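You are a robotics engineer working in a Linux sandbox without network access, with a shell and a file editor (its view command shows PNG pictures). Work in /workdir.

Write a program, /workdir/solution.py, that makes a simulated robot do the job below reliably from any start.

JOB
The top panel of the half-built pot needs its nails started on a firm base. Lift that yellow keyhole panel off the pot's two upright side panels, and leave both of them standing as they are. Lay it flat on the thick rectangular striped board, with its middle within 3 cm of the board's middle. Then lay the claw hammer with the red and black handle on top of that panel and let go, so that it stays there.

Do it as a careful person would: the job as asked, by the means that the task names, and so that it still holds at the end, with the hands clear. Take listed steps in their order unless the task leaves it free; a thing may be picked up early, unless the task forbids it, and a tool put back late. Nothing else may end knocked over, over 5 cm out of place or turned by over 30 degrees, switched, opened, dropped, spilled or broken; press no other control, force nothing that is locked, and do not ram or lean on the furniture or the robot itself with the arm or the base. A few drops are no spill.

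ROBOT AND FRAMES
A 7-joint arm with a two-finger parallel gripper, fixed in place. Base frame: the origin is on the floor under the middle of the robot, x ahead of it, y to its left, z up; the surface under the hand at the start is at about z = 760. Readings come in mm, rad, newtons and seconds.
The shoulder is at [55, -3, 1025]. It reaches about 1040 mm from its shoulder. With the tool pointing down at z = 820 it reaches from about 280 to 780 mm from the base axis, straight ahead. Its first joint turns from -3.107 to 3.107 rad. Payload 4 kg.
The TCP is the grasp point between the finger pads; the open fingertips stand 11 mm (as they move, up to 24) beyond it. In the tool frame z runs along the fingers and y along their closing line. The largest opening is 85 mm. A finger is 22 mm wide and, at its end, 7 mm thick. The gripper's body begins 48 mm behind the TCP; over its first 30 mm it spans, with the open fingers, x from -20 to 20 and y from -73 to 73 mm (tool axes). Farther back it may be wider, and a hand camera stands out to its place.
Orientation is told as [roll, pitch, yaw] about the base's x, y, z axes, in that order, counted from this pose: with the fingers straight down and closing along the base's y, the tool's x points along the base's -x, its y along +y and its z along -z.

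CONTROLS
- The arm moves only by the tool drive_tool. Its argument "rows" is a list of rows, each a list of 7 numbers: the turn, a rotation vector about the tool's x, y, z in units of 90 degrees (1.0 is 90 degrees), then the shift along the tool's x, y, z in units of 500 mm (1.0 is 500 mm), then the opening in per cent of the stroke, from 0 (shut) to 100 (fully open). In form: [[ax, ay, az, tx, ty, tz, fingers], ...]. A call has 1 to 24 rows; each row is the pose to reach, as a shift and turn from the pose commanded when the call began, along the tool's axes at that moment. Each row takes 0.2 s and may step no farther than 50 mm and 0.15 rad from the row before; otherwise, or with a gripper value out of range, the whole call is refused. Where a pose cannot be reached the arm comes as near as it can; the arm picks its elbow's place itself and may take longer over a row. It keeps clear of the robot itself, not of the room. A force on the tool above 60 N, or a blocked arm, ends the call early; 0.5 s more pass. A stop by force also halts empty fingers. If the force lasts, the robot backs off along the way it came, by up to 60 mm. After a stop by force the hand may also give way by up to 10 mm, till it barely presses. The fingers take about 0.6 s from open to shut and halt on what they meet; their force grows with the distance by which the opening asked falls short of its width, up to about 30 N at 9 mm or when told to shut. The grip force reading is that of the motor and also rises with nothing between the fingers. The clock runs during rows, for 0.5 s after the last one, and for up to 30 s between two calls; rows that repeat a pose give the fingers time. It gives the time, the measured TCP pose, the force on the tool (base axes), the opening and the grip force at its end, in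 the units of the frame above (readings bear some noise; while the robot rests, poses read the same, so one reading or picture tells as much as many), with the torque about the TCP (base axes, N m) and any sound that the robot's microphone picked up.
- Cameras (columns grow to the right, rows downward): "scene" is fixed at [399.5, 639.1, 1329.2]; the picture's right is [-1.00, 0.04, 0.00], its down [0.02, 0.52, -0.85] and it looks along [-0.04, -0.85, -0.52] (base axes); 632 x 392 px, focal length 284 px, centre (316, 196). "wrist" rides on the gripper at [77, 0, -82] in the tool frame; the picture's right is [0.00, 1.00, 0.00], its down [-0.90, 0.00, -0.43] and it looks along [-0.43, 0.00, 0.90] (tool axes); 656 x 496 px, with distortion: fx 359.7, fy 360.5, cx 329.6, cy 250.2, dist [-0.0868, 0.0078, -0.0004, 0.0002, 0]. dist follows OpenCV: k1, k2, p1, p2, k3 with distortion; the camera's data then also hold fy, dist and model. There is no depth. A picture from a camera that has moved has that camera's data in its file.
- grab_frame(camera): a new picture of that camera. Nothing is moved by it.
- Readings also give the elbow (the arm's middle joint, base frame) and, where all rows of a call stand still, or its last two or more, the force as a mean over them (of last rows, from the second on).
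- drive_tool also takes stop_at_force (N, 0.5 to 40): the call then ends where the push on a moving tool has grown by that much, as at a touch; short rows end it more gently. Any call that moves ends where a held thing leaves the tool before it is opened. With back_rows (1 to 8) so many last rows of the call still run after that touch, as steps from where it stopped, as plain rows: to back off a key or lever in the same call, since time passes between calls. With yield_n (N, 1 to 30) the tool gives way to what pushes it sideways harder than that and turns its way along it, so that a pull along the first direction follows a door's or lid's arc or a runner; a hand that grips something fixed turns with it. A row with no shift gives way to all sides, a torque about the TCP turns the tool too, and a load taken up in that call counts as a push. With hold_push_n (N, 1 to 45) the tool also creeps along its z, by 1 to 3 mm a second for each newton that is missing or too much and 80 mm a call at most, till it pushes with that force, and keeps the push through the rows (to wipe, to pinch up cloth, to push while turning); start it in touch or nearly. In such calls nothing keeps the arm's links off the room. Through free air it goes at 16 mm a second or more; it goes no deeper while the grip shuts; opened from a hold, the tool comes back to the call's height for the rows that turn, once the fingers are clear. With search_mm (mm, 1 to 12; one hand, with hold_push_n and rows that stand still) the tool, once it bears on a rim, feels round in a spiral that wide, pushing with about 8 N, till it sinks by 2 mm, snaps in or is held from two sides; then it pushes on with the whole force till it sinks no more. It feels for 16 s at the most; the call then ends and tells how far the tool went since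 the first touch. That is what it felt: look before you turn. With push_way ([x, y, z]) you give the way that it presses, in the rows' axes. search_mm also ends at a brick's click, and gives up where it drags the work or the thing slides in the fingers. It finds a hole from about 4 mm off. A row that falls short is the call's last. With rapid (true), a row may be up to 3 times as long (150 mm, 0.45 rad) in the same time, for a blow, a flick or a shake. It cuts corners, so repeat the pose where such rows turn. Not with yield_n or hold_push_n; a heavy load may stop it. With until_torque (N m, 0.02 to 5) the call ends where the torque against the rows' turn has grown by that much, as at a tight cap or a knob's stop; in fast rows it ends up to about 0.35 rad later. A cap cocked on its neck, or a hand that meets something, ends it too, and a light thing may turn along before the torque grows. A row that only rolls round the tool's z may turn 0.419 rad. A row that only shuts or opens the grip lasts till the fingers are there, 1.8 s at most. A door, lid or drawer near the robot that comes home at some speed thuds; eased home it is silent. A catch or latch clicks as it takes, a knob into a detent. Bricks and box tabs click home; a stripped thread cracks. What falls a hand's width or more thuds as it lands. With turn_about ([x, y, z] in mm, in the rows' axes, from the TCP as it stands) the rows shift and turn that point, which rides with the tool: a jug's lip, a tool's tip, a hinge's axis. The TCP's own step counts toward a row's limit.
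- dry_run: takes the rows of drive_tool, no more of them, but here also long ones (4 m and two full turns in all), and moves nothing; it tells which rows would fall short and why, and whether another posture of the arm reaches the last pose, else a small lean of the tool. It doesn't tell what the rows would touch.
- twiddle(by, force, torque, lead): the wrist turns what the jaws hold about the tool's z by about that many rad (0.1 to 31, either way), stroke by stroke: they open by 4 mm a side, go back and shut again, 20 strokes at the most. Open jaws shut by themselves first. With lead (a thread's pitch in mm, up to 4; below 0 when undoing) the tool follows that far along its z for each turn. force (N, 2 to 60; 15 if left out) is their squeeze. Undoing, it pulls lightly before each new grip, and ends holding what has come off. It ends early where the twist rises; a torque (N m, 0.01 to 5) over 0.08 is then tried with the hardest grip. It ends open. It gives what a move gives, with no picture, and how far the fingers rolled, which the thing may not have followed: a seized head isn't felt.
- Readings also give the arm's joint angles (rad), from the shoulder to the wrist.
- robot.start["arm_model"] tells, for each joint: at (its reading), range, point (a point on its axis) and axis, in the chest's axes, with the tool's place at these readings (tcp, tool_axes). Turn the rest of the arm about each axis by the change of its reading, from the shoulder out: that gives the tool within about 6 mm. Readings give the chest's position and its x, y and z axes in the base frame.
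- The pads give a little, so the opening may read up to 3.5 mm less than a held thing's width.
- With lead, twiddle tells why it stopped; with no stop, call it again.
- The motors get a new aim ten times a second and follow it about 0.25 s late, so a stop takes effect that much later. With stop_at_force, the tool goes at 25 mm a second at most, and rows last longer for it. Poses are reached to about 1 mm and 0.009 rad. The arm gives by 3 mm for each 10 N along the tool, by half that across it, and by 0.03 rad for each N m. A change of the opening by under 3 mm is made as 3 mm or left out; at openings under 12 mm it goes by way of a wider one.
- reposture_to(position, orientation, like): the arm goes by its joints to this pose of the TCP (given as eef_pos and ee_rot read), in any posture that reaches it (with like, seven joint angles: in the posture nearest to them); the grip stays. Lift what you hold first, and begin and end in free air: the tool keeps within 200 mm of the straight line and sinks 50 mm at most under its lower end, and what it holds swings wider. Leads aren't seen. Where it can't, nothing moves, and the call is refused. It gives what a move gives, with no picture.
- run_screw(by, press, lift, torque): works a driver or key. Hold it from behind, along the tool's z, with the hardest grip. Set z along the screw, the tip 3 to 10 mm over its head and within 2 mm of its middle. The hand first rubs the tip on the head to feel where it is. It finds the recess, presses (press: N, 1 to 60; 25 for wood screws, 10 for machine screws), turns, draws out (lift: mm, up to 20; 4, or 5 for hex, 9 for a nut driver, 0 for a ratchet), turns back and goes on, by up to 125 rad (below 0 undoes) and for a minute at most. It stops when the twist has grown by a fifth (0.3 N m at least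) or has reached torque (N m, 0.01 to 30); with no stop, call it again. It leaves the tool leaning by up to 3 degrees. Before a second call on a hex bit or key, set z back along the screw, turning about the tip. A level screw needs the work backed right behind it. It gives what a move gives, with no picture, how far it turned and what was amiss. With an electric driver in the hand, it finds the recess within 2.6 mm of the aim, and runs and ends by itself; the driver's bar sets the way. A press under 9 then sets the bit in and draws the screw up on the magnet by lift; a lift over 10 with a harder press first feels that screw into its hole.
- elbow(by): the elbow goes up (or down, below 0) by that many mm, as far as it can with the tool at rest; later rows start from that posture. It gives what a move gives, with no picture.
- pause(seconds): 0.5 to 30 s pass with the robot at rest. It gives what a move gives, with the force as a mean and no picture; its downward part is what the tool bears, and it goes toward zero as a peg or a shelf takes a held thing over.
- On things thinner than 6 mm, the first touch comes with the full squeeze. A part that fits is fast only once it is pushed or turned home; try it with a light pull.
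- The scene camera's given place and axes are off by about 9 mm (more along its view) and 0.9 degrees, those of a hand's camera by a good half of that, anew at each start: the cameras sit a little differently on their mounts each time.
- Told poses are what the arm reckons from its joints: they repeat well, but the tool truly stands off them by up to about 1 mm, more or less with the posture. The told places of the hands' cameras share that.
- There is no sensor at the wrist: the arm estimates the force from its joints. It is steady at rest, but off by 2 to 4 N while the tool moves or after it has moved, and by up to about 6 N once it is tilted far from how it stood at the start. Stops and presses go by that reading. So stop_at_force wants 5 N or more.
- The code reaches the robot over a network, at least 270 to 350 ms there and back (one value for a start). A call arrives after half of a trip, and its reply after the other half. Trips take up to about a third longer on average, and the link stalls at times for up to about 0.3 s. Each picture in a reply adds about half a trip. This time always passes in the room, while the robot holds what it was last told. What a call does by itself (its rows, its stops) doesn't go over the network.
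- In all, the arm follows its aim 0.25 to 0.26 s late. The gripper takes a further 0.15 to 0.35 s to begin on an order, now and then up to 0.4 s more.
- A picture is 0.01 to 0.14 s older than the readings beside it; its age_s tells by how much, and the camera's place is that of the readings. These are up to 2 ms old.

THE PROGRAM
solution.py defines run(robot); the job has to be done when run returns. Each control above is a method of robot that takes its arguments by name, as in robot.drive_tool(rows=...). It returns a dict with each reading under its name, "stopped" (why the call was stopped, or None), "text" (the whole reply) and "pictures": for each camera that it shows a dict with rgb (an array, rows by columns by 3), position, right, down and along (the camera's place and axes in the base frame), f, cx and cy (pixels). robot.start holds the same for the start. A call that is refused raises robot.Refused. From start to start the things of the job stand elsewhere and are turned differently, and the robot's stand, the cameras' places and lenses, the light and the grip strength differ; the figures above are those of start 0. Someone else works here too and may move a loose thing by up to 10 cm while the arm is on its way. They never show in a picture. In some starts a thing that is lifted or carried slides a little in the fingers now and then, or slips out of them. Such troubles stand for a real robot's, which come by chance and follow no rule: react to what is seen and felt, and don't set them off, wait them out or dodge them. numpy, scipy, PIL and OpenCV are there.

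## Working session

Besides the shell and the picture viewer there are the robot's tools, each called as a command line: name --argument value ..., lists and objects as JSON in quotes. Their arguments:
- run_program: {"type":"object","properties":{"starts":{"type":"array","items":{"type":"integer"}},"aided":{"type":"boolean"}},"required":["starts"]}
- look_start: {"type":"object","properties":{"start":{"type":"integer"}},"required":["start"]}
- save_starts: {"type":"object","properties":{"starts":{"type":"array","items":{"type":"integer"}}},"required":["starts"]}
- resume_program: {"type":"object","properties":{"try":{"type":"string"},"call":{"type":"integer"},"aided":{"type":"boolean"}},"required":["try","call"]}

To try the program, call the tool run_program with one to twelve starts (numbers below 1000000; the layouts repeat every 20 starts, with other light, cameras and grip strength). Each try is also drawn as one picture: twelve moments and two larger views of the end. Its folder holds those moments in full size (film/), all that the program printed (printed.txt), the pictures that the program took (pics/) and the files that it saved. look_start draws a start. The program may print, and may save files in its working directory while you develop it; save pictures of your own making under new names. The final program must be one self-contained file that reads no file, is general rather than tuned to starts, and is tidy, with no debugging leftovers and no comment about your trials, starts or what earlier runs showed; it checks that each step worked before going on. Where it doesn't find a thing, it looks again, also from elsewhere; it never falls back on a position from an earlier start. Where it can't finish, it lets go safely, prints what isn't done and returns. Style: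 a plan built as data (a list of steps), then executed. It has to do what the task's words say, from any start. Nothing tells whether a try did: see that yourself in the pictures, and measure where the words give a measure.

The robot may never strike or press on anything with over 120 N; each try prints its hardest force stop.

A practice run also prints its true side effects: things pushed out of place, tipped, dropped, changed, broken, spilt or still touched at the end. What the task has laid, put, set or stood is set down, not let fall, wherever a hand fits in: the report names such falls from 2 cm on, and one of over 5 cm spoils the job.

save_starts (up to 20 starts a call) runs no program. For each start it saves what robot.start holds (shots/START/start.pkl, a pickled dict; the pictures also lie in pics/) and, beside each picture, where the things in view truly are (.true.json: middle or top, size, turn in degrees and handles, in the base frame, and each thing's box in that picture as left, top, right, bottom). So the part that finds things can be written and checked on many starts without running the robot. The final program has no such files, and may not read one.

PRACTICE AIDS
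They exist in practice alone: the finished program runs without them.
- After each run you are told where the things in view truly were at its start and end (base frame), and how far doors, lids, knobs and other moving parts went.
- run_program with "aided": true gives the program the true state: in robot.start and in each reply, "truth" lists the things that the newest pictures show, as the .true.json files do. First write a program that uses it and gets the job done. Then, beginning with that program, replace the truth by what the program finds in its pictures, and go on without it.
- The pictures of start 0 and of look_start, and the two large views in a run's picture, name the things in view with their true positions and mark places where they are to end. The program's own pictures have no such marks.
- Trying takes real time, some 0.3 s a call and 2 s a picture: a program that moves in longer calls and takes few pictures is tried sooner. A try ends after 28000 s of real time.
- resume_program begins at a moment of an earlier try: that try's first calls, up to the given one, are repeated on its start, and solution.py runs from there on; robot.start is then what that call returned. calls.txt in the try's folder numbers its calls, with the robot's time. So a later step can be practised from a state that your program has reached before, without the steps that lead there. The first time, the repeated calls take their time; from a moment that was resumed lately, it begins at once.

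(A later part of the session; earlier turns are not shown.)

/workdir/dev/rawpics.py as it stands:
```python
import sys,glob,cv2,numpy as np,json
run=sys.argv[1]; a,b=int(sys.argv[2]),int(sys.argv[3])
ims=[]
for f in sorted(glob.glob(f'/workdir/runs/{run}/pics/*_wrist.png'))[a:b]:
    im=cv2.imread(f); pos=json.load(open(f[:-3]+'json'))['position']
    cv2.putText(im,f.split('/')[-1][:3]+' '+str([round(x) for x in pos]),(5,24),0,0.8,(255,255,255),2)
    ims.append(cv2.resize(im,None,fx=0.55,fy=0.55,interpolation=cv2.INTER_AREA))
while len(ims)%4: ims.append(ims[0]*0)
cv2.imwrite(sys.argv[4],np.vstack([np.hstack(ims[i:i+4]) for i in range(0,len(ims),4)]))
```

run_program --starts '[250,251,252,253,254,255,256,257,258,259]' --aided false

```text
start 250: the program ran to its end; ended at 173 s after 72 calls; force stops 0; side effects: none; picture: runs/020_start250/film.png
truly, at the start (base frame, mm): drilled keyhole panel middle [862.0, -327.0, 836.0], turned 38.0 degrees; scrap board middle [532.0, -119.0, 772.0], turned 116.0 degrees; claw hammer middle [643.0, -388.0, 773.0], turned -123.0 degrees; plain panel middle [891.0, -296.0, 798.0], turned 123.0 degrees; plain panel middle [826.0, -347.0, 798.0], turned 133.0 degrees
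truly, at the end (base frame, mm): drilled keyhole panel middle [533.0, -117.0, 790.0], turned 116.0 degrees; scrap board middle [532.0, -119.0, 772.0], turned 116.0 degrees; claw hammer middle [549.0, -117.0, 807.0], turned 24.0 degrees; plain panel middle [891.0, -296.0, 798.0], turned 123.0 degrees; plain panel middle [826.0, -347.0, 798.0], turned 133.0 degrees; nail middle [772.0, -441.0, 763.0], turned -3.0 degrees; clear tub middle [798.0, -478.0, 789.0], turned -121.0 degrees; nail middle [812.0, -449.0, 763.0], turned -32.0 degrees; nail middle [750.0, -465.0, 763.0], turned -15.0 degrees; nail middle [747.0, -473.0, 763.0], turned -22.0 degrees; nail middle [741.0, -479.0, 763.0], turned -28.0 degrees; rubber mat middle [878.0, -144.0, 761.0], turned -90.0 degrees; nail middle [831.0, -471.0, 763.0], turned -13.0 degrees; nail middle [838.0, -470.0, 763.0], turned -55.0 degrees; nail middle [800.0, -490.0, 763.0], turned -50.0 degrees; nail middle [775.0, -497.0, 763.0], turned -34.0 degrees
truly, parts that move: tool drawer slides from 0 (shut) to 300 (open) mm: 0 at the start, 0 to 0 on the way, 0 at the end; drill trigger slides from 0 (shut) to 8 (open) mm: -0 at the start, -0 to -0 on the way, -0 at the end
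Done: the panel lies on the board, the hammer on the panel, and the side panels stand.

start 251: the program ran to its end; ended at 171 s after 74 calls; force stops 0; side effects: none; picture: runs/020_start251/film.png
truly, at the start (base frame, mm): drilled keyhole panel middle [812.0, -227.0, 836.0], turned 38.0 degrees; scrap board middle [546.0, 84.0, 772.0], turned -79.0 degrees; claw hammer middle [593.0, -288.0, 773.0], turned -123.0 degrees; plain panel middle [841.0, -196.0, 798.0], turned 123.0 degrees; plain panel middle [776.0, -247.0, 798.0], turned 133.0 degrees; wooden pot middle [572.0, 253.0, 841.0], turned -88.0 degrees; drilled keyhole panel middle [821.0, 61.0, 799.0], turned -118.0 degrees; rubber mat middle [828.0, -44.0, 761.0], turned -90.0 degrees; wooden pot middle [673.0, 268.0, 842.0], turned -89.0 degrees; drilled keyhole panel middle [843.0, 88.0, 793.0], turned -109.0 degrees; nail middle [700.0, -365.0, 763.0], turned -15.0 degrees; nail middle [697.0, -373.0, 763.0], turned -22.0 degrees; nail middle [691.0, -379.0, 763.0], turned -28.0 degrees; clear tub middle [748.0, -378.0, 789.0], turned -121.0 degrees; drilled keyhole panel middle [864.0, 89.0, 783.0], turned -111.0 degrees; drilled keyhole panel middle [845.0, 133.0, 781.0], turned -77.0 degrees
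truly, at the end (base frame, mm): drilled keyhole panel middle [549.0, 84.0, 790.0], turned 101.0 degrees; scrap board middle [546.0, 84.0, 772.0], turned -79.0 degrees; claw hammer middle [563.0, 78.0, 807.0], turned 9.0 degrees; plain panel middle [841.0, -196.0, 798.0], turned 123.0 degrees; plain panel middle [776.0, -247.0, 798.0], turned 133.0 degrees; clear tub middle [748.0, -378.0, 789.0], turned -121.0 degrees; nail middle [722.0, -341.0, 763.0], turned -3.0 degrees; nail middle [762.0, -349.0, 763.0], turned -32.0 degrees; nail middle [700.0, -365.0, 763.0], turned -15.0 degrees; nail middle [781.0, -371.0, 763.0], turned -13.0 degrees; nail middle [788.0, -370.0, 763.0], turned -55.0 degrees; nail middle [697.0, -373.0, 763.0], turned -22.0 degrees; nail middle [691.0, -379.0, 763.0], turned -28.0 degrees; nail middle [750.0, -390.0, 763.0], turned -50.0 degrees; rubber mat middle [828.0, -44.0, 761.0], turned -90.0 degrees; nail middle [725.0, -397.0, 763.0], turned -34.0 degrees
truly, parts that move: drill chuck turns from 0 (shut) to 360 (open) degrees: -0 at the start, -0 to -0 on the way, -0 at the end; drill trigger slides from 0 (shut) to 8 (open) mm: -0 at the start, -0 to -0 on the way, -0 at the end
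Done: the panel lies on the board, the hammer on the panel, and the side panels stand.

start 252: the program ran to its end; ended at 185 s after 76 calls; force stops 0; side effects: none; picture: runs/020_start252/film.png
truly, at the start (base frame, mm): drilled keyhole panel middle [379.0, -841.0, 836.0], turned -7.0 degrees; scrap board middle [280.0, -440.0, 772.0], turned -60.0 degrees; claw hammer middle [180.0, -729.0, 773.0], turned -168.0 degrees; plain panel middle [421.0, -839.0, 798.0], turned 78.0 degrees; plain panel middle [339.0, -829.0, 798.0], turned 88.0 degrees
truly, at the end (base frame, mm): drilled keyhole panel middle [280.0, -439.0, 790.0], turned 120.0 degrees; scrap board middle [280.0, -440.0, 772.0], turned -60.0 degrees; claw hammer middle [266.0, -439.0, 807.0], turned -151.0 degrees; plain panel middle [421.0, -839.0, 798.0], turned 78.0 degrees; plain panel middle [339.0, -829.0, 798.0], turned 88.0 degrees; nail middle [234.0, -858.0, 763.0], turned -48.0 degrees; rubber mat middle [520.0, -722.0, 761.0], turned -135.0 degrees; clear tub middle [226.0, -902.0, 789.0], turned -166.0 degrees; nail middle [202.0, -859.0, 763.0], turned -60.0 degrees; nail middle [257.0, -891.0, 763.0], turned -77.0 degrees; nail middle [194.0, -863.0, 763.0], turned -67.0 degrees; nail middle [186.0, -863.0, 763.0], turned -73.0 degrees; drilled keyhole panel middle [588.0, -643.0, 799.0], turned -163.0 degrees; nail middle [255.0, -921.0, 763.0], turned -58.0 degrees; nail middle [261.0, -925.0, 763.0], turned -100.0 degrees; nail middle [219.0, -912.0, 763.0], turned -95.0 degrees
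truly, parts that move: drill trigger slides from 0 (shut) to 8 (open) mm: -0 at the start, -0 to -0 on the way, -0 at the end; drill chuck turns from 0 (shut) to 360 (open) degrees: -0 at the start, -0 to -0 on the way, -0 at the end
Done: the panel lies on the board, the hammer on the panel, and the side panels stand.

start 253: the program ran to its end; ended at 172 s after 72 calls; force stops 0; side effects: none; picture: runs/020_start253/film.png
truly, at the start (base frame, mm): drilled keyhole panel middle [812.0, 273.0, 836.0], turned 38.0 degrees; scrap board middle [533.0, 449.0, 772.0], turned 153.0 degrees; claw hammer middle [593.0, 212.0, 773.0], turned -123.0 degrees; plain panel middle [841.0, 304.0, 798.0], turned 123.0 degrees; plain panel middle [776.0, 253.0, 798.0], turned 133.0 degrees
truly, at the end (base frame, mm): drilled keyhole panel middle [533.0, 450.0, 790.0], turned 153.0 degrees; scrap board middle [533.0, 449.0, 772.0], turned 153.0 degrees; claw hammer middle [519.0, 445.0, 807.0], turned -118.0 degrees; plain panel middle [841.0, 304.0, 798.0], turned 123.0 degrees; plain panel middle [776.0, 253.0, 798.0], turned 133.0 degrees; clear tub middle [748.0, 122.0, 789.0], turned -121.0 degrees; nail middle [722.0, 159.0, 763.0], turned -3.0 degrees; nail middle [762.0, 151.0, 763.0], turned -32.0 degrees; nail middle [700.0, 135.0, 763.0], turned -15.0 degrees; nail middle [781.0, 129.0, 763.0], turned -13.0 degrees; nail middle [697.0, 127.0, 763.0], turned -22.0 degrees; nail middle [788.0, 130.0, 763.0], turned -55.0 degrees; nail middle [692.0, 121.0, 763.0], turned -28.0 degrees; nail middle [750.0, 110.0, 763.0], turned -50.0 degrees; nail middle [725.0, 103.0, 763.0], turned -34.0 degrees; nail middle [768.0, 89.0, 763.0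], turned -20.0 degrees
truly, parts that move: drill trigger slides from 0 (shut) to 8 (open) mm: -0 at the start, -0 to -0 on the way, -0 at the end; drill chuck turns from 0 (shut) to 360 (open) degrees: -0 at the start, -0 to -0 on the way, -0 at the end; pliers handle turns from 0 (shut) to 30 (open) degrees: 0 at the start, 0 to 0 on the way, 0 at the end
Done: the panel lies on the board, the hammer on the panel, and the side panels stand.

start 254: the program ran to its end; ended at 185 s after 78 calls; force stops 0; side effects: none; picture: runs/020_start254/film.png
truly, at the start (base frame, mm): drilled keyhole panel middle [812.0, -327.0, 836.0], turned 38.0 degrees; scrap board middle [468.0, -35.0, 772.0], turned -91.0 degrees; claw hammer middle [593.0, -388.0, 773.0], turned -123.0 degrees; plain panel middle [841.0, -296.0, 798.0], turned 123.0 degrees; plain panel middle [776.0, -347.0, 798.0], turned 133.0 degrees; wooden pot middle [572.0, 153.0, 841.0], turned -88.0 degrees; wooden pot middle [673.0, 168.0, 842.0], turned -89.0 degrees; wooden pot middle [664.0, 272.0, 841.0], turned -88.0 degrees; wooden pot middle [810.0, 164.0, 841.0], turned -86.0 degrees; wooden pot middle [665.0, 375.0, 841.0], turned 2.0 degrees
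truly, at the end (base frame, mm): drilled keyhole panel middle [469.0, -35.0, 790.0], turned 104.0 degrees; scrap board middle [468.0, -35.0, 772.0], turned -91.0 degrees; claw hammer middle [484.0, -40.0, 807.0], turned 13.0 degrees; plain panel middle [841.0, -296.0, 798.0], turned 123.0 degrees; plain panel middle [776.0, -347.0, 798.0], turned 133.0 degrees; nail middle [722.0, -441.0, 763.0], turned -3.0 degrees; clear tub middle [748.0, -478.0, 789.0], turned -121.0 degrees; nail middle [762.0, -449.0, 763.0], turned -32.0 degrees; nail middle [700.0, -465.0, 763.0], turned -15.0 degrees; rubber mat middle [828.0, -144.0, 761.0], turned -90.0 degrees; nail middle [697.0, -473.0, 763.0], turned -22.0 degrees; nail middle [691.0, -479.0, 763.0], turned -28.0 degrees; nail middle [781.0, -471.0, 763.0], turned -13.0 degrees; nail middle [788.0, -470.0, 763.0], turned -55.0 degrees; nail middle [750.0, -490.0, 763.0], turned -50.0 degrees; nail middle [725.0, -497.0, 763.0], turned -34.0 degrees
truly, parts that move: drill trigger slides from 0 (shut) to 8 (open) mm: -0 at the start, -0 to -0 on the way, -0 at the end
Done: the panel lies on the board, the hammer on the panel, and the side panels stand.

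start 255: the program ran to its end; ended at 174 s after 74 calls; force stops 0; side effects: none; picture: runs/020_start255/film.png
truly, at the start (base frame, mm): drilled keyhole panel middle [812.0, -177.0, 836.0], turned 38.0 degrees; scrap board middle [540.0, 22.0, 772.0], turned 27.0 degrees; claw hammer middle [593.0, -238.0, 773.0], turned -123.0 degrees; plain panel middle [841.0, -146.0, 798.0], turned 123.0 degrees; plain panel middle [776.0, -197.0, 798.0], turned 133.0 degrees; drill trigger middle [399.0, -479.0, 785.0], slid to -0.0 (shut 0.0, open 8.0); electric drill middle [410.0, -472.0, 784.0], turned -8.0 degrees; drill chuck middle [500.0, -544.0, 791.0], turned to -0.0 degrees (shut 0.0, open 360.0)
truly, at the end (base frame, mm): drilled keyhole panel middle [541.0, 22.0, 790.0], turned -153.0 degrees; scrap board middle [540.0, 22.0, 772.0], turned 27.0 degrees; claw hammer middle [540.0, 8.0, 807.0], turned -64.0 degrees; plain panel middle [841.0, -146.0, 798.0], turned 123.0 degrees; plain panel middle [776.0, -197.0, 798.0], turned 133.0 degrees; clear tub middle [748.0, -328.0, 789.0], turned -121.0 degrees; nail middle [722.0, -291.0, 763.0], turned -3.0 degrees; nail middle [762.0, -299.0, 763.0], turned -32.0 degrees; nail middle [700.0, -315.0, 763.0], turned -15.0 degrees; nail middle [781.0, -321.0, 763.0], turned -13.0 degrees; nail middle [788.0, -320.0, 763.0], turned -55.0 degrees; nail middle [697.0, -323.0, 763.0], turned -22.0 degrees; nail middle [691.0, -329.0, 763.0], turned -28.0 degrees; nail middle [750.0, -340.0, 763.0], turned -50.0 degrees; nail middle [725.0, -347.0, 763.0], turned -34.0 degrees; rubber mat middle [828.0, 6.0, 761.0], turned -90.0 degrees
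truly, parts that move: drill trigger slides from 0 (shut) to 8 (open) mm: -0 at the start, -0 to -0 on the way, -0 at the end; drill chuck turns from 0 (shut) to 360 (open) degrees: -0 at the start, -0 to -0 on the way, -0 at the end
Done: the panel lies on the board, the hammer on the panel, and the side panels stand.

start 256: the program ran to its end; ended at 188 s after 78 calls; force stops 0; side effects: none; picture: runs/020_start256/film.png
truly, at the start (base frame, mm): drilled keyhole panel middle [862.0, -77.0, 836.0], turned 38.0 degrees; scrap board middle [599.0, 107.0, 772.0], turned -162.0 degrees; claw hammer middle [643.0, -138.0, 773.0], turned -123.0 degrees; plain panel middle [891.0, -46.0, 798.0], turned 123.0 degrees; plain panel middle [826.0, -97.0, 798.0], turned 133.0 degrees; drill trigger middle [449.0, -379.0, 785.0], slid to -0.0 (shut 0.0, open 8.0); electric drill middle [460.0, -372.0, 784.0], turned -8.0 degrees
truly, at the end (base frame, mm): drilled keyhole panel middle [600.0, 107.0, 790.0], turned -162.0 degrees; scrap board middle [599.0, 107.0, 772.0], turned -162.0 degrees; claw hammer middle [595.0, 94.0, 807.0], turned -73.0 degrees; plain panel middle [891.0, -46.0, 798.0], turned 123.0 degrees; plain panel middle [826.0, -97.0, 798.0], turned 133.0 degrees; clear tub middle [798.0, -228.0, 789.0], turned -121.0 degrees; nail middle [772.0, -191.0, 763.0], turned -3.0 degrees; nail middle [812.0, -198.0, 763.0], turned -32.0 degrees; nail middle [750.0, -215.0, 763.0], turned -15.0 degrees; nail middle [747.0, -223.0, 763.0], turned -22.0 degrees; nail middle [742.0, -229.0, 763.0], turned -28.0 degrees; nail middle [831.0, -221.0, 763.0], turned -13.0 degrees; nail middle [838.0, -220.0, 763.0], turned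 -55.0 degrees; nail middle [800.0, -240.0, 763.0], turned -50.0 degrees; nail middle [775.0, -247.0, 763.0], turned -34.0 degrees; nail middle [818.0, -261.0, 763.0], turned -20.0 degrees
truly, parts that move: drill trigger slides from 0 (shut) to 8 (open) mm: -0 at the start, -0 to -0 on the way, -0 at the end; tool drawer slides from 0 (shut) to 300 (open) mm: 0 at the start, 0 to 0 on the way, 0 at the end; drill chuck turns from 0 (shut) to 360 (open) degrees: -0 at the start, -0 to -0 on the way, -0 at the end
Done: the panel lies on the board, the hammer on the panel, and the side panels stand.

start 257: the program ran to its end; ended at 179 s after 75 calls; force stops 0; side effects: none; picture: runs/020_start257/film.png
truly, at the start (base frame, mm): drilled keyhole panel middle [862.0, -277.0, 836.0], turned 38.0 degrees; scrap board middle [578.0, -27.0, 772.0], turned 80.0 degrees; claw hammer middle [643.0, -338.0, 773.0], turned -123.0 degrees; plain panel middle [891.0, -246.0, 798.0], turned 123.0 degrees; plain panel middle [826.0, -297.0, 798.0], turned 133.0 degrees; wooden pot middle [622.0, 203.0, 841.0], turned -88.0 degrees; wooden pot middle [723.0, 218.0, 842.0], turned -89.0 degrees; wooden pot middle [714.0, 322.0, 841.0], turned -88.0 degrees
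truly, at the end (base frame, mm): drilled keyhole panel middle [580.0, -27.0, 790.0], turned 81.0 degrees; scrap board middle [578.0, -27.0, 772.0], turned 80.0 degrees; claw hammer middle [591.0, -38.0, 807.0], turned -11.0 degrees; plain panel middle [891.0, -246.0, 798.0], turned 123.0 degrees; plain panel middle [826.0, -297.0, 798.0], turned 133.0 degrees; nail middle [772.0, -391.0, 763.0], turned -3.0 degrees; clear tub middle [798.0, -428.0, 789.0], turned -121.0 degrees; nail middle [812.0, -399.0, 763.0], turned -32.0 degrees; nail middle [750.0, -415.0, 763.0], turned -15.0 degrees; nail middle [747.0, -423.0, 763.0], turned -22.0 degrees; rubber mat middle [878.0, -94.0, 761.0], turned -90.0 degrees; nail middle [741.0, -429.0, 763.0], turned -28.0 degrees; nail middle [831.0, -421.0, 763.0], turned -13.0 degrees; nail middle [838.0, -420.0, 763.0], turned -55.0 degrees; nail middle [800.0, -440.0, 763.0], turned -50.0 degrees; nail middle [775.0, -447.0, 763.0], turned -34.0 degrees
truly, parts that move: drill trigger slides from 0 (shut) to 8 (open) mm: -0 at the start, -0 to -0 on the way, -0 at the end; drill chuck turns from 0 (shut) to 360 (open) degrees: -0 at the start, -0 to -0 on the way, -0 at the end
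Done: the panel lies on the board, the hammer on the panel, and the side panels stand.

start 258: the program ran to its end; ended at 185 s after 78 calls; force stops 0; side effects: none; picture: runs/020_start258/film.png
truly, at the start (base frame, mm): drilled keyhole panel middle [862.0, -177.0, 836.0], turned 38.0 degrees; scrap board middle [560.0, 51.0, 772.0], turned 11.0 degrees; claw hammer middle [643.0, -238.0, 773.0], turned -123.0 degrees; plain panel middle [891.0, -146.0, 798.0], turned 123.0 degrees; plain panel middle [826.0, -197.0, 798.0], turned 133.0 degrees; wooden pot middle [622.0, 303.0, 841.0], turned -88.0 degrees; wooden pot middle [723.0, 318.0, 842.0], turned -89.0 degrees; wooden pot middle [714.0, 422.0, 841.0], turned -88.0 degrees
truly, at the end (base frame, mm): drilled keyhole panel middle [560.0, 51.0, 790.0], turned -169.0 degrees; scrap board middle [560.0, 51.0, 772.0], turned 11.0 degrees; claw hammer middle [554.0, 36.0, 807.0], turned -80.0 degrees; plain panel middle [891.0, -146.0, 798.0], turned 123.0 degrees; plain panel middle [826.0, -197.0, 798.0], turned 133.0 degrees; clear tub middle [798.0, -328.0, 789.0], turned -121.0 degrees; nail middle [772.0, -291.0, 763.0], turned -3.0 degrees; nail middle [812.0, -299.0, 763.0], turned -32.0 degrees; nail middle [750.0, -315.0, 763.0], turned -15.0 degrees; nail middle [747.0, -323.0, 763.0], turned -22.0 degrees; nail middle [741.0, -329.0, 763.0], turned -28.0 degrees; nail middle [831.0, -321.0, 763.0], turned -13.0 degrees; nail middle [838.0, -320.0, 763.0], turned -55.0 degrees; nail middle [800.0, -340.0, 763.0], turned -50.0 degrees; nail middle [775.0, -347.0, 763.0], turned -34.0 degrees; rubber mat middle [878.0, 6.0, 761.0], turned -90.0 degrees
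truly, parts that move: drill chuck turns from 0 (shut) to 360 (open) degrees: -0 at the start, -0 to -0 on the way, -0 at the end; drill trigger slides from 0 (shut) to 8 (open) mm: -0 at the start, -0 to -0 on the way, -0 at the end
Done: the panel lies on the board, the hammer on the panel, and the side panels stand.

start 259: the program ran to its end; ended at 171 s after 71 calls; force stops 0; side effects: none; picture: runs/020_start259/film.png
truly, at the start (base frame, mm): drilled keyhole panel middle [626.0, -593.0, 836.0], turned -7.0 degrees; scrap board middle [651.0, -198.0, 772.0], turned 36.0 degrees; claw hammer middle [427.0, -481.0, 773.0], turned -168.0 degrees; plain panel middle [668.0, -592.0, 798.0], turned 78.0 degrees; plain panel middle [586.0, -581.0, 798.0], turned 88.0 degrees; wooden pot middle [796.0, -84.0, 841.0], turned -133.0 degrees
truly, at the end (base frame, mm): drilled keyhole panel middle [652.0, -198.0, 790.0], turned 37.0 degrees; scrap board middle [651.0, -198.0, 772.0], turned 36.0 degrees; claw hammer middle [652.0, -214.0, 807.0], turned -54.0 degrees; plain panel middle [668.0, -592.0, 798.0], turned 78.0 degrees; plain panel middle [586.0, -582.0, 798.0], turned 88.0 degrees; clear tub middle [474.0, -655.0, 789.0], turned -166.0 degrees; nail middle [449.0, -611.0, 763.0], turned -60.0 degrees; nail middle [505.0, -644.0, 763.0], turned -77.0 degrees; nail middle [442.0, -616.0, 763.0], turned -67.0 degrees; nail middle [433.0, -616.0, 763.0], turned -73.0 degrees; nail middle [502.0, -673.0, 763.0], turned -58.0 degrees; nail middle [508.0, -678.0, 763.0], turned -100.0 degrees; nail middle [467.0, -664.0, 763.0], turned -95.0 degrees; nail middle [445.0, -652.0, 763.0], turned -79.0 degrees; nail middle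 [465.0, -692.0, 763.0], turned -65.0 degrees; rubber mat middle [767.0, -475.0, 761.0], turned -135.0 degrees
truly, parts that move: drill chuck turns from 0 (shut) to 360 (open) degrees: -0 at the start, -0 to -0 on the way, -0 at the end; drill trigger slides from 0 (shut) to 8 (open) mm: -0 at the start, -0 to -0 on the way, -0 at the end
Done: the panel lies on the board, the hammer on the panel, and the side panels stand.
```

run_program --starts '[240,241,242,243,244,245,246,247,248,249]' --aided false

```text
start 240: the program ran to its end; ended at 181 s after 76 calls; force stops 0; side effects: none; picture: runs/021_start240/film.png
truly, at the start (base frame, mm): drilled keyhole panel middle [812.0, -177.0, 836.0], turned 38.0 degrees; scrap board middle [468.0, 134.0, 772.0], turned -94.0 degrees; claw hammer middle [593.0, -238.0, 773.0], turned -123.0 degrees; plain panel middle [841.0, -146.0, 798.0], turned 123.0 degrees; plain panel middle [776.0, -197.0, 798.0], turned 133.0 degrees; wooden pot middle [572.0, 303.0, 841.0], turned -88.0 degrees; wooden pot middle [673.0, 318.0, 842.0], turned -89.0 degrees; wooden pot middle [664.0, 422.0, 841.0], turned -88.0 degrees; wooden pot middle [665.0, 525.0, 841.0], turned 2.0 degrees
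truly, at the end (base frame, mm): drilled keyhole panel middle [469.0, 134.0, 790.0], turned 86.0 degrees; scrap board middle [468.0, 134.0, 772.0], turned -94.0 degrees; claw hammer middle [480.0, 125.0, 807.0], turned -5.0 degrees; plain panel middle [841.0, -146.0, 798.0], turned 123.0 degrees; plain panel middle [776.0, -197.0, 798.0], turned 133.0 degrees; clear tub middle [748.0, -328.0, 789.0], turned -121.0 degrees; nail middle [722.0, -291.0, 763.0], turned -3.0 degrees; nail middle [762.0, -299.0, 763.0], turned -32.0 degrees; nail middle [700.0, -315.0, 763.0], turned -15.0 degrees; nail middle [697.0, -323.0, 763.0], turned -22.0 degrees; nail middle [781.0, -321.0, 763.0], turned -13.0 degrees; nail middle [788.0, -320.0, 763.0], turned -55.0 degrees; nail middle [691.0, -329.0, 763.0], turned -28.0 degrees; nail middle [750.0, -340.0, 763.0], turned -50.0 degrees; nail middle [725.0, -347.0, 763.0], turned -34.0 degrees; nail middle [768.0, -361.0, 763.0], turned -20.0 degrees
truly, parts that move: drill trigger slides from 0 (shut) to 8 (open) mm: -0 at the start, -0 to -0 on the way, -0 at the end
Done: the panel lies on the board, the hammer on the panel, and the side panels stand.

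start 241: the program ran to its end; ended at 198 s after 83 calls; force stops 0; side effects: none; picture: runs/021_start241/film.png
truly, at the start (base frame, mm): drilled keyhole panel middle [812.0, -227.0, 836.0], turned 38.0 degrees; scrap board middle [510.0, -35.0, 772.0], turned 22.0 degrees; claw hammer middle [593.0, -288.0, 773.0], turned -123.0 degrees; plain panel middle [841.0, -196.0, 798.0], turned 123.0 degrees; plain panel middle [776.0, -247.0, 798.0], turned 133.0 degrees; drill trigger middle [399.0, -529.0, 785.0], slid to -0.0 (shut 0.0, open 8.0); electric drill middle [410.0, -522.0, 784.0], turned -8.0 degrees; drill chuck middle [500.0, -594.0, 791.0], turned to -0.0 degrees (shut 0.0, open 360.0)
truly, at the end (base frame, mm): drilled keyhole panel middle [515.0, -47.0, 790.0], turned -156.0 degrees; scrap board middle [510.0, -35.0, 772.0], turned 22.0 degrees; claw hammer middle [511.0, -58.0, 807.0], turned -67.0 degrees; plain panel middle [841.0, -196.0, 798.0], turned 123.0 degrees; plain panel middle [776.0, -247.0, 798.0], turned 133.0 degrees; clear tub middle [748.0, -378.0, 789.0], turned -121.0 degrees; nail middle [722.0, -341.0, 763.0], turned -3.0 degrees; nail middle [762.0, -349.0, 763.0], turned -32.0 degrees; nail middle [700.0, -365.0, 763.0], turned -15.0 degrees; nail middle [697.0, -373.0, 763.0], turned -22.0 degrees; nail middle [691.0, -379.0, 763.0], turned -28.0 degrees; nail middle [781.0, -371.0, 763.0], turned -13.0 degrees; nail middle [788.0, -370.0, 763.0], turned -55.0 degrees; nail middle [750.0, -390.0, 763.0], turned -50.0 degrees; nail middle [725.0, -397.0, 763.0], turned -34.0 degrees; rubber mat middle [828.0, -44.0, 761.0], turned -90.0 degrees
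truly, parts that move: drill trigger slides from 0 (shut) to 8 (open) mm: -0 at the start, -0 to -0 on the way, -0 at the end; drill chuck turns from 0 (shut) to 360 (open) degrees: -0 at the start, -0 to -0 on the way, -0 at the end; pliers handle turns from 0 (shut) to 30 (open) degrees: 0 at the start, 0 to 0 on the way, 0 at the end
Done: the panel lies on the board, the hammer on the panel, and the side panels stand.

start 242: the program ran to its end; ended at 181 s after 74 calls; force stops 0; side effects: none; picture: runs/021_start242/film.png
truly, at the start (base frame, mm): drilled keyhole panel middle [812.0, -177.0, 836.0], turned 38.0 degrees; scrap board middle [455.0, 35.0, 772.0], turned 114.0 degrees; claw hammer middle [593.0, -238.0, 773.0], turned -123.0 degrees; plain panel middle [841.0, -146.0, 798.0], turned 123.0 degrees; plain panel middle [776.0, -197.0, 798.0], turned 133.0 degrees; wooden pot middle [572.0, 303.0, 841.0], turned -88.0 degrees; wooden pot middle [673.0, 318.0, 842.0], turned -89.0 degrees; drilled keyhole panel middle [821.0, 111.0, 799.0], turned -118.0 degrees
truly, at the end (base frame, mm): drilled keyhole panel middle [456.0, 34.0, 790.0], turned 114.0 degrees; scrap board middle [455.0, 35.0, 772.0], turned 114.0 degrees; claw hammer middle [470.0, 32.0, 807.0], turned 22.0 degrees; plain panel middle [841.0, -146.0, 798.0], turned 123.0 degrees; plain panel middle [776.0, -197.0, 798.0], turned 133.0 degrees; clear tub middle [748.0, -328.0, 789.0], turned -121.0 degrees; nail middle [722.0, -291.0, 763.0], turned -3.0 degrees; nail middle [762.0, -299.0, 763.0], turned -32.0 degrees; nail middle [700.0, -315.0, 763.0], turned -15.0 degrees; nail middle [781.0, -321.0, 763.0], turned -13.0 degrees; nail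 middle [788.0, -320.0, 763.0], turned -55.0 degrees; nail middle [697.0, -323.0, 763.0], turned -22.0 degrees; nail middle [691.0, -329.0, 763.0], turned -28.0 degrees; nail middle [750.0, -340.0, 763.0], turned -50.0 degrees; nail middle [725.0, -347.0, 763.0], turned -34.0 degrees; rubber mat middle [828.0, 6.0, 761.0], turned -90.0 degrees
truly, parts that move: drill trigger slides from 0 (shut) to 8 (open) mm: -0 at the start, -0 to -0 on the way, -0 at the end
Done: the panel lies on the board, the hammer on the panel, and the side panels stand.

start 243: the program ran to its end; ended at 183 s after 77 calls; force stops 0; side effects: none; picture: runs/021_start243/film.png
truly, at the start (base frame, mm): drilled keyhole panel middle [862.0, -127.0, 836.0], turned 38.0 degrees; scrap board middle [579.0, 54.0, 772.0], turned 163.0 degrees; claw hammer middle [643.0, -188.0, 773.0], turned -123.0 degrees; plain panel middle [891.0, -96.0, 798.0], turned 123.0 degrees; plain panel middle [826.0, -147.0, 798.0], turned 133.0 degrees; wooden pot middle [622.0, 353.0, 841.0], turned -88.0 degrees; wooden pot middle [723.0, 368.0, 842.0], turned -89.0 degrees
truly, at the end (base frame, mm): drilled keyhole panel middle [580.0, 55.0, 790.0], turned 164.0 degrees; scrap board middle [579.0, 54.0, 772.0], turned 163.0 degrees; claw hammer middle [569.0, 44.0, 807.0], turned -108.0 degrees; plain panel middle [891.0, -96.0, 798.0], turned 123.0 degrees; plain panel middle [826.0, -147.0, 798.0], turned 133.0 degrees; clear tub middle [798.0, -278.0, 789.0], turned -121.0 degrees; nail middle [772.0, -241.0, 763.0], turned -3.0 degrees; nail middle [812.0, -249.0, 763.0], turned -32.0 degrees; nail middle [750.0, -265.0, 763.0], turned -15.0 degrees; nail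 middle [747.0, -273.0, 763.0], turned -22.0 degrees; nail middle [741.0, -279.0, 763.0], turned -28.0 degrees; nail middle [831.0, -271.0, 763.0], turned -13.0 degrees; nail middle [838.0, -270.0, 763.0], turned -55.0 degrees; nail middle [800.0, -290.0, 763.0], turned -50.0 degrees; nail middle [775.0, -297.0, 763.0], turned -34.0 degrees; rubber mat middle [878.0, 56.0, 761.0], turned -90.0 degrees
truly, parts that move: drill trigger slides from 0 (shut) to 8 (open) mm: -0 at the start, -0 to -0 on the way, -0 at the end; drill chuck turns from 0 (shut) to 360 (open) degrees: -0 at the start, -0 to -0 on the way, -0 at the end
Done: the panel lies on the board, the hammer on the panel, and the side panels stand.

start 244: the program ran to its end; ended at 170 s after 72 calls; force stops 0; side effects: none; picture: runs/021_start244/film.png
truly, at the start (base frame, mm): drilled keyhole panel middle [862.0, 23.0, 836.0], turned 38.0 degrees; scrap board middle [569.0, 188.0, 772.0], turned -70.0 degrees; claw hammer middle [643.0, -38.0, 773.0], turned -123.0 degrees; plain panel middle [891.0, 54.0, 798.0], turned 123.0 degrees; plain panel middle [826.0, 3.0, 798.0], turned 133.0 degrees; electric drill middle [460.0, -272.0, 784.0], turned -8.0 degrees; drill trigger middle [449.0, -279.0, 785.0], slid to -0.0 (shut 0.0, open 8.0); drill chuck middle [550.0, -344.0, 791.0], turned to -0.0 degrees (shut 0.0, open 360.0); pliers handle middle [574.0, -439.0, 767.0], turned to 0.0 degrees (shut 0.0, open 30.0); nail drawer middle [455.0, -280.0, 636.0], slid to 0.0 (shut 0.0, open 300.0); pliers middle [603.0, -450.0, 768.0], turned 44.0 degrees
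truly, at the end (base frame, mm): drilled keyhole panel middle [569.0, 187.0, 790.0], turned 110.0 degrees; scrap board middle [569.0, 188.0, 772.0], turned -70.0 degrees; claw hammer middle [584.0, 184.0, 807.0], turned 19.0 degrees; plain panel middle [891.0, 54.0, 798.0], turned 123.0 degrees; plain panel middle [826.0, 3.0, 798.0], turned 133.0 degrees; clear tub middle [798.0, -128.0, 789.0], turned -121.0 degrees; nail middle [772.0, -91.0, 763.0], turned -3.0 degrees; nail middle [812.0, -99.0, 763.0], turned -32.0 degrees; nail middle [750.0, -115.0, 763.0], turned -15.0 degrees; nail middle [747.0, -123.0, 763.0], turned -22.0 degrees; nail middle [741.0, -129.0, 763.0], turned -28.0 degrees; nail middle [831.0, -121.0, 763.0], turned -13.0 degrees; nail middle [838.0, -120.0, 763.0], turned -55.0 degrees; nail middle [800.0, -140.0, 763.0], turned -50.0 degrees; nail middle [775.0, -147.0, 763.0], turned -34.0 degrees; nail middle [818.0, -161.0, 763.0], turned -20.0 degrees
truly, parts that move: drill trigger slides from 0 (shut) to 8 (open) mm: -0 at the start, -0 to -0 on the way, -0 at the end; drill chuck turns from 0 (shut) to 360 (open) degrees: -0 at the start, -0 to -0 on the way, -0 at the end; pliers handle turns from 0 (shut) to 30 (open) degrees: 0 at the start, 0 to 0 on the way, 0 at the end; nail drawer slides from 0 (shut) to 300 (open) mm: 0 at the start, 0 to 0 on the way, 0 at the end
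Done: the panel lies on the board, the hammer on the panel, and the side panels stand.

start 245: the program ran to its end; ended at 177 s after 74 calls; force stops 0; side effects: none; picture: runs/021_start245/film.png
truly, at the start (base frame, mm): drilled keyhole panel middle [812.0, -177.0, 836.0], turned 38.0 degrees; scrap board middle [448.0, 100.0, 772.0], turned 104.0 degrees; claw hammer middle [593.0, -238.0, 773.0], turned -123.0 degrees; plain panel middle [841.0, -146.0, 798.0], turned 123.0 degrees; plain panel middle [776.0, -197.0, 798.0], turned 133.0 degrees; drill trigger middle [399.0, -479.0, 785.0], slid to -0.0 (shut 0.0, open 8.0); electric drill middle [410.0, -472.0, 784.0], turned -8.0 degrees; clear tub middle [748.0, -328.0, 789.0], turned -121.0 degrees; drill chuck middle [500.0, -544.0, 791.0], turned to -0.0 degrees (shut 0.0, open 360.0); nail middle [750.0, -340.0, 763.0], turned -50.0 degrees; nail jug middle [772.0, -497.0, 822.0], turned 11.0 degrees
truly, at the end (base frame, mm): drilled keyhole panel middle [447.0, 99.0, 790.0], turned 104.0 degrees; scrap board middle [448.0, 100.0, 772.0], turned 104.0 degrees; claw hammer middle [457.0, 96.0, 807.0], turned 14.0 degrees; plain panel middle [841.0, -146.0, 798.0], turned 123.0 degrees; plain panel middle [776.0, -197.0, 798.0], turned 133.0 degrees; clear tub middle [748.0, -328.0, 789.0], turned -121.0 degrees; nail middle [722.0, -291.0, 763.0], turned -3.0 degrees; nail middle [762.0, -299.0, 763.0], turned -32.0 degrees; nail middle [700.0, -315.0, 763.0], turned -15.0 degrees; nail middle [781.0, -321.0, 763.0], turned -13.0 degrees; nail middle [788.0, -320.0, 763.0], turned -55.0 degrees; nail middle [697.0, -323.0, 763.0], turned -22.0 degrees; nail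 middle [691.0, -329.0, 763.0], turned -28.0 degrees; nail middle [750.0, -340.0, 763.0], turned -50.0 degrees; nail middle [725.0, -347.0, 763.0], turned -34.0 degrees; rubber mat middle [828.0, 6.0, 761.0], turned -90.0 degrees
truly, parts that move: drill trigger slides from 0 (shut) to 8 (open) mm: -0 at the start, -0 to -0 on the way, -0 at the end; drill chuck turns from 0 (shut) to 360 (open) degrees: -0 at the start, -0 to -0 on the way, -0 at the end
Done: the panel lies on the board, the hammer on the panel, and the side panels stand.

start 246: the program ran to its end; ended at 174 s after 76 calls; force stops 0; side effects: none; picture: runs/021_start246/film.png
truly, at the start (base frame, mm): drilled keyhole panel middle [862.0, -227.0, 836.0], turned 38.0 degrees; scrap board middle [598.0, -106.0, 772.0], turned 91.0 degrees; claw hammer middle [643.0, -288.0, 773.0], turned -123.0 degrees; plain panel middle [891.0, -196.0, 798.0], turned 123.0 degrees; plain panel middle [826.0, -247.0, 798.0], turned 133.0 degrees; wooden pot middle [622.0, 253.0, 841.0], turned -88.0 degrees; wooden pot middle [723.0, 268.0, 842.0], turned -89.0 degrees
truly, at the end (base frame, mm): drilled keyhole panel middle [599.0, -105.0, 790.0], turned 91.0 degrees; scrap board middle [598.0, -106.0, 772.0], turned 91.0 degrees; claw hammer middle [610.0, -112.0, 807.0], turned -1.0 degrees; plain panel middle [891.0, -196.0, 798.0], turned 123.0 degrees; plain panel middle [826.0, -247.0, 798.0], turned 133.0 degrees; nail middle [772.0, -341.0, 763.0], turned -3.0 degrees; clear tub middle [798.0, -378.0, 789.0], turned -121.0 degrees; nail middle [812.0, -349.0, 763.0], turned -32.0 degrees; nail middle [750.0, -365.0, 763.0], turned -15.0 degrees; nail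 middle [747.0, -373.0, 763.0], turned -22.0 degrees; nail middle [741.0, -379.0, 763.0], turned -28.0 degrees; nail middle [831.0, -371.0, 763.0], turned -13.0 degrees; nail middle [838.0, -370.0, 763.0], turned -55.0 degrees; rubber mat middle [878.0, -44.0, 761.0], turned -90.0 degrees; nail middle [800.0, -390.0, 763.0], turned -50.0 degrees; nail middle [775.0, -397.0, 763.0], turned -34.0 degrees
truly, parts that move: drill chuck turns from 0 (shut) to 360 (open) degrees: -0 at the start, -0 to -0 on the way, -0 at the end; drill trigger slides from 0 (shut) to 8 (open) mm: -0 at the start, -0 to -0 on the way, -0 at the end
Done: the panel lies on the board, the hammer on the panel, and the side panels stand.

start 247: the program ran to its end; ended at 181 s after 77 calls; force stops 0; side effects: none; picture: runs/021_start247/film.png
truly, at the start (base frame, mm): drilled keyhole panel middle [862.0, -277.0, 836.0], turned 38.0 degrees; scrap board middle [568.0, 45.0, 772.0], turned 72.0 degrees; claw hammer middle [643.0, -338.0, 773.0], turned -123.0 degrees; plain panel middle [891.0, -246.0, 798.0], turned 123.0 degrees; plain panel middle [826.0, -297.0, 798.0], turned 133.0 degrees; wooden pot middle [622.0, 203.0, 841.0], turned -88.0 degrees; wooden pot middle [723.0, 218.0, 842.0], turned -89.0 degrees; wooden pot middle [714.0, 322.0, 841.0], turned -88.0 degrees
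truly, at the end (base frame, mm): drilled keyhole panel middle [570.0, 45.0, 790.0], turned 72.0 degrees; scrap board middle [568.0, 45.0, 772.0], turned 72.0 degrees; claw hammer middle [579.0, 32.0, 807.0], turned -20.0 degrees; plain panel middle [891.0, -246.0, 798.0], turned 123.0 degrees; plain panel middle [826.0, -297.0, 798.0], turned 133.0 degrees; nail middle [772.0, -391.0, 763.0], turned -3.0 degrees; clear tub middle [798.0, -428.0, 789.0], turned -121.0 degrees; nail middle [812.0, -399.0, 763.0], turned -32.0 degrees; rubber mat middle [878.0, -94.0, 761.0], turned -90.0 degrees; nail middle [750.0, -415.0, 763.0], turned -15.0 degrees; nail middle [747.0, -423.0, 763.0], turned -22.0 degrees; nail middle [741.0, -429.0, 763.0], turned -28.0 degrees; nail middle [831.0, -421.0, 763.0], turned -13.0 degrees; nail middle [838.0, -420.0, 763.0], turned -55.0 degrees; nail middle [800.0, -440.0, 763.0], turned -50.0 degrees; nail middle [775.0, -447.0, 763.0], turned -34.0 degrees
truly, parts that move: tool drawer slides from 0 (shut) to 300 (open) mm: 0 at the start, 0 to 0 on the way, 0 at the end; drill trigger slides from 0 (shut) to 8 (open) mm: -0 at the start, -0 to -0 on the way, -0 at the end; drill chuck turns from 0 (shut) to 360 (open) degrees: -0 at the start, -0 to -0 on the way, -0 at the end
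Done: the panel lies on the board, the hammer on the panel, and the side panels stand.

start 248: the program ran to its end; ended at 174 s after 73 calls; force stops 0; side effects: none; picture: runs/021_start248/film.png
truly, at the start (base frame, mm): drilled keyhole panel middle [812.0, -327.0, 836.0], turned 38.0 degrees; scrap board middle [501.0, -171.0, 772.0], turned 115.0 degrees; claw hammer middle [593.0, -388.0, 773.0], turned -123.0 degrees; plain panel middle [841.0, -296.0, 798.0], turned 123.0 degrees; plain panel middle [776.0, -347.0, 798.0], turned 133.0 degrees; wooden pot middle [572.0, 153.0, 841.0], turned -88.0 degrees; wooden pot middle [673.0, 168.0, 842.0], turned -89.0 degrees; wooden pot middle [664.0, 272.0, 841.0], turned -88.0 degrees; wooden pot middle [810.0, 164.0, 841.0], turned -86.0 degrees; drilled keyhole panel middle [821.0, -39.0, 799.0], turned -118.0 degrees; drilled keyhole panel middle [843.0, -12.0, 793.0], turned -109.0 degrees; drilled keyhole panel middle [845.0, 33.0, 781.0], turned -77.0 degrees; wooden pot middle [787.0, 281.0, 842.0], turned -85.0 degrees; drilled keyhole panel middle [843.0, 56.0, 768.0], turned -74.0 degrees; drilled keyhole panel middle [864.0, -11.0, 783.0], turned -111.0 degrees; wooden pot middle [665.0, 375.0, 841.0], turned 2.0 degrees
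truly, at the end (base frame, mm): drilled keyhole panel middle [501.0, -170.0, 790.0], turned 115.0 degrees; scrap board middle [501.0, -171.0, 772.0], turned 115.0 degrees; claw hammer middle [487.0, -167.0, 807.0], turned -157.0 degrees; plain panel middle [841.0, -296.0, 798.0], turned 123.0 degrees; plain panel middle [776.0, -347.0, 798.0], turned 133.0 degrees; nail middle [722.0, -441.0, 763.0], turned -3.0 degrees; clear tub middle [748.0, -478.0, 789.0], turned -121.0 degrees; rubber mat middle [828.0, -144.0, 761.0], turned -90.0 degrees; nail middle [762.0, -449.0, 763.0], turned -32.0 degrees; nail middle [700.0, -465.0, 763.0], turned -15.0 degrees; nail middle [697.0, -473.0, 763.0], turned -22.0 degrees; nail middle [691.0, -479.0, 763.0], turned -28.0 degrees; nail middle [781.0, -471.0, 763.0], turned -13.0 degrees; nail middle [788.0, -470.0, 763.0], turned -55.0 degrees; drilled keyhole panel middle [821.0, -39.0, 799.0], turned -118.0 degrees; nail middle [750.0, -490.0, 763.0], turned -50.0 degrees
truly, parts that move: drill trigger slides from 0 (shut) to 8 (open) mm: -0 at the start, -0 to -0 on the way, -0 at the end
Done: the panel lies on the board, the hammer on the panel, and the side panels stand.

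start 249: the program ran to its end; ended at 185 s after 79 calls; force stops 0; side effects: none; picture: runs/021_start249/film.png
truly, at the start (base frame, mm): drilled keyhole panel middle [862.0, -127.0, 836.0], turned 38.0 degrees; scrap board middle [485.0, 16.0, 772.0], turned 80.0 degrees; claw hammer middle [643.0, -188.0, 773.0], turned -123.0 degrees; plain panel middle [891.0, -96.0, 798.0], turned 123.0 degrees; plain panel middle [826.0, -147.0, 798.0], turned 133.0 degrees; wooden pot middle [622.0, 353.0, 841.0], turned -88.0 degrees; wooden pot middle [723.0, 368.0, 842.0], turned -89.0 degrees
truly, at the end (base frame, mm): drilled keyhole panel middle [487.0, 17.0, 790.0], turned 109.0 degrees; scrap board middle [485.0, 16.0, 772.0], turned 80.0 degrees; claw hammer middle [501.0, 15.0, 807.0], turned 18.0 degrees; plain panel middle [891.0, -96.0, 798.0], turned 123.0 degrees; plain panel middle [826.0, -147.0, 798.0], turned 133.0 degrees; clear tub middle [798.0, -278.0, 789.0], turned -121.0 degrees; nail middle [772.0, -241.0, 763.0], turned -3.0 degrees; nail middle [812.0, -248.0, 763.0], turned -32.0 degrees; nail middle [750.0, -265.0, 763.0], turned -15.0 degrees; nail middle [747.0, -273.0, 763.0], turned -22.0 degrees; nail middle [742.0, -279.0, 763.0], turned -28.0 degrees; nail middle [831.0, -271.0, 763.0], turned -13.0 degrees; nail middle [838.0, -270.0, 763.0], turned -55.0 degrees; nail middle [800.0, -290.0, 763.0], turned -50.0 degrees; nail middle [775.0, -297.0, 763.0], turned -34.0 degrees; rubber mat middle [878.0, 57.0, 761.0], turned -90.0 degrees
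truly, parts that move: drill trigger slides from 0 (shut) to 8 (open) mm: -0 at the start, -0 to -0 on the way, -0 at the end; drill chuck turns from 0 (shut) to 360 (open) degrees: -0 at the start, -0 to -0 on the way, -0 at the end; pliers handle turns from 0 (shut) to 30 (open) degrees: 0 at the start, 0 to 0 on the way, 0 at the end
Done: the panel lies on the board, the hammer on the panel, and the side panels stand.
```

```bash
cd /workdir && ls runs/021_start241/pics | grep wrist.png | tr '\n' ' '; python3 dev/rawpics.py 021_start241 3 15 /tmp/a241.png; sed -n 12,52p runs/021_start241/calls.txt | tr '\n' ';'; grep -c . runs/02[01]_*/printed.txt | tr '\n' ' '
```

```text
000_wrist.png 006_wrist.png 008_wrist.png 011_wrist.png 014_wrist.png 019_wrist.png 022_wrist.png 035_wrist.png 051_wrist.png 055_wrist.png 057_wrist.png 066_wrist.png 082_wrist.png 093_wrist.png 095_wrist.png 098_wrist.png 101_wrist.png 103_wrist.png 105_wrist.png 107_wrist.png 110_wrist.png 12 33.5 s drive_tool;13 36.3 s drive_tool;14 36.6 s grab_frame;15 39.9 s drive_tool;16 40.2 s grab_frame;17 42.1 s drive_tool;18 45.5 s drive_tool;19 47.4 s drive_tool;20 49.6 s drive_tool;21 51.1 s drive_tool;22 56.7 s drive_tool;23 62.0 s drive_tool;24 66.2 s drive_tool;25 66.5 s grab_frame;26 68.5 s drive_tool;27 70.4 s drive_tool;28 72.4 s drive_tool;29 74.2 s drive_tool;30 76.7 s drive_tool;31 79.3 s drive_tool;32 81.1 s drive_tool;33 82.5 s drive_tool;34 83.6 s reposture_to;35 89.2 s drive_tool;36 92.3 s drive_tool;37 92.6 s grab_frame;38 95.2 s reposture_to;39 96.4 s drive_tool;40 96.7 s grab_frame;41 99.9 s drive_tool;42 100.2 s grab_frame;43 102.4 s drive_tool;44 108.0 s drive_tool;45 109.7 s drive_tool;46 115.3 s drive_tool;47 117.4 s drive_tool;48 117.7 s grab_frame;49 120.9 s drive_tool;50 122.7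 s drive_tool;51 128.3 s drive_tool;52 129.7 s drive_tool;runs/020_start250/printed.txt:1 runs/020_start251/printed.txt:1 runs/020_start252/printed.txt:1 runs/020_start253/printed.txt:1 runs/020_start254/printed.txt:1 runs/020_start255/printed.txt:1 runs/020_start256/printed.txt:1 runs/020_start257/printed.txt:1 runs/020_start258/printed.txt:1 runs/020_start259/printed.txt:1 runs/021_start240/printed.txt:1 runs/021_start241/printed.txt:1 runs/021_start242/printed.txt:1 runs/021_start243/printed.txt:1 runs/021_start244/printed.txt:1 runs/021_start245/printed.txt:1 runs/021_start246/printed.txt:1 runs/021_start247/printed.txt:1 runs/021_start248/printed.txt:1 runs/021_start249/printed.txt:1 
```

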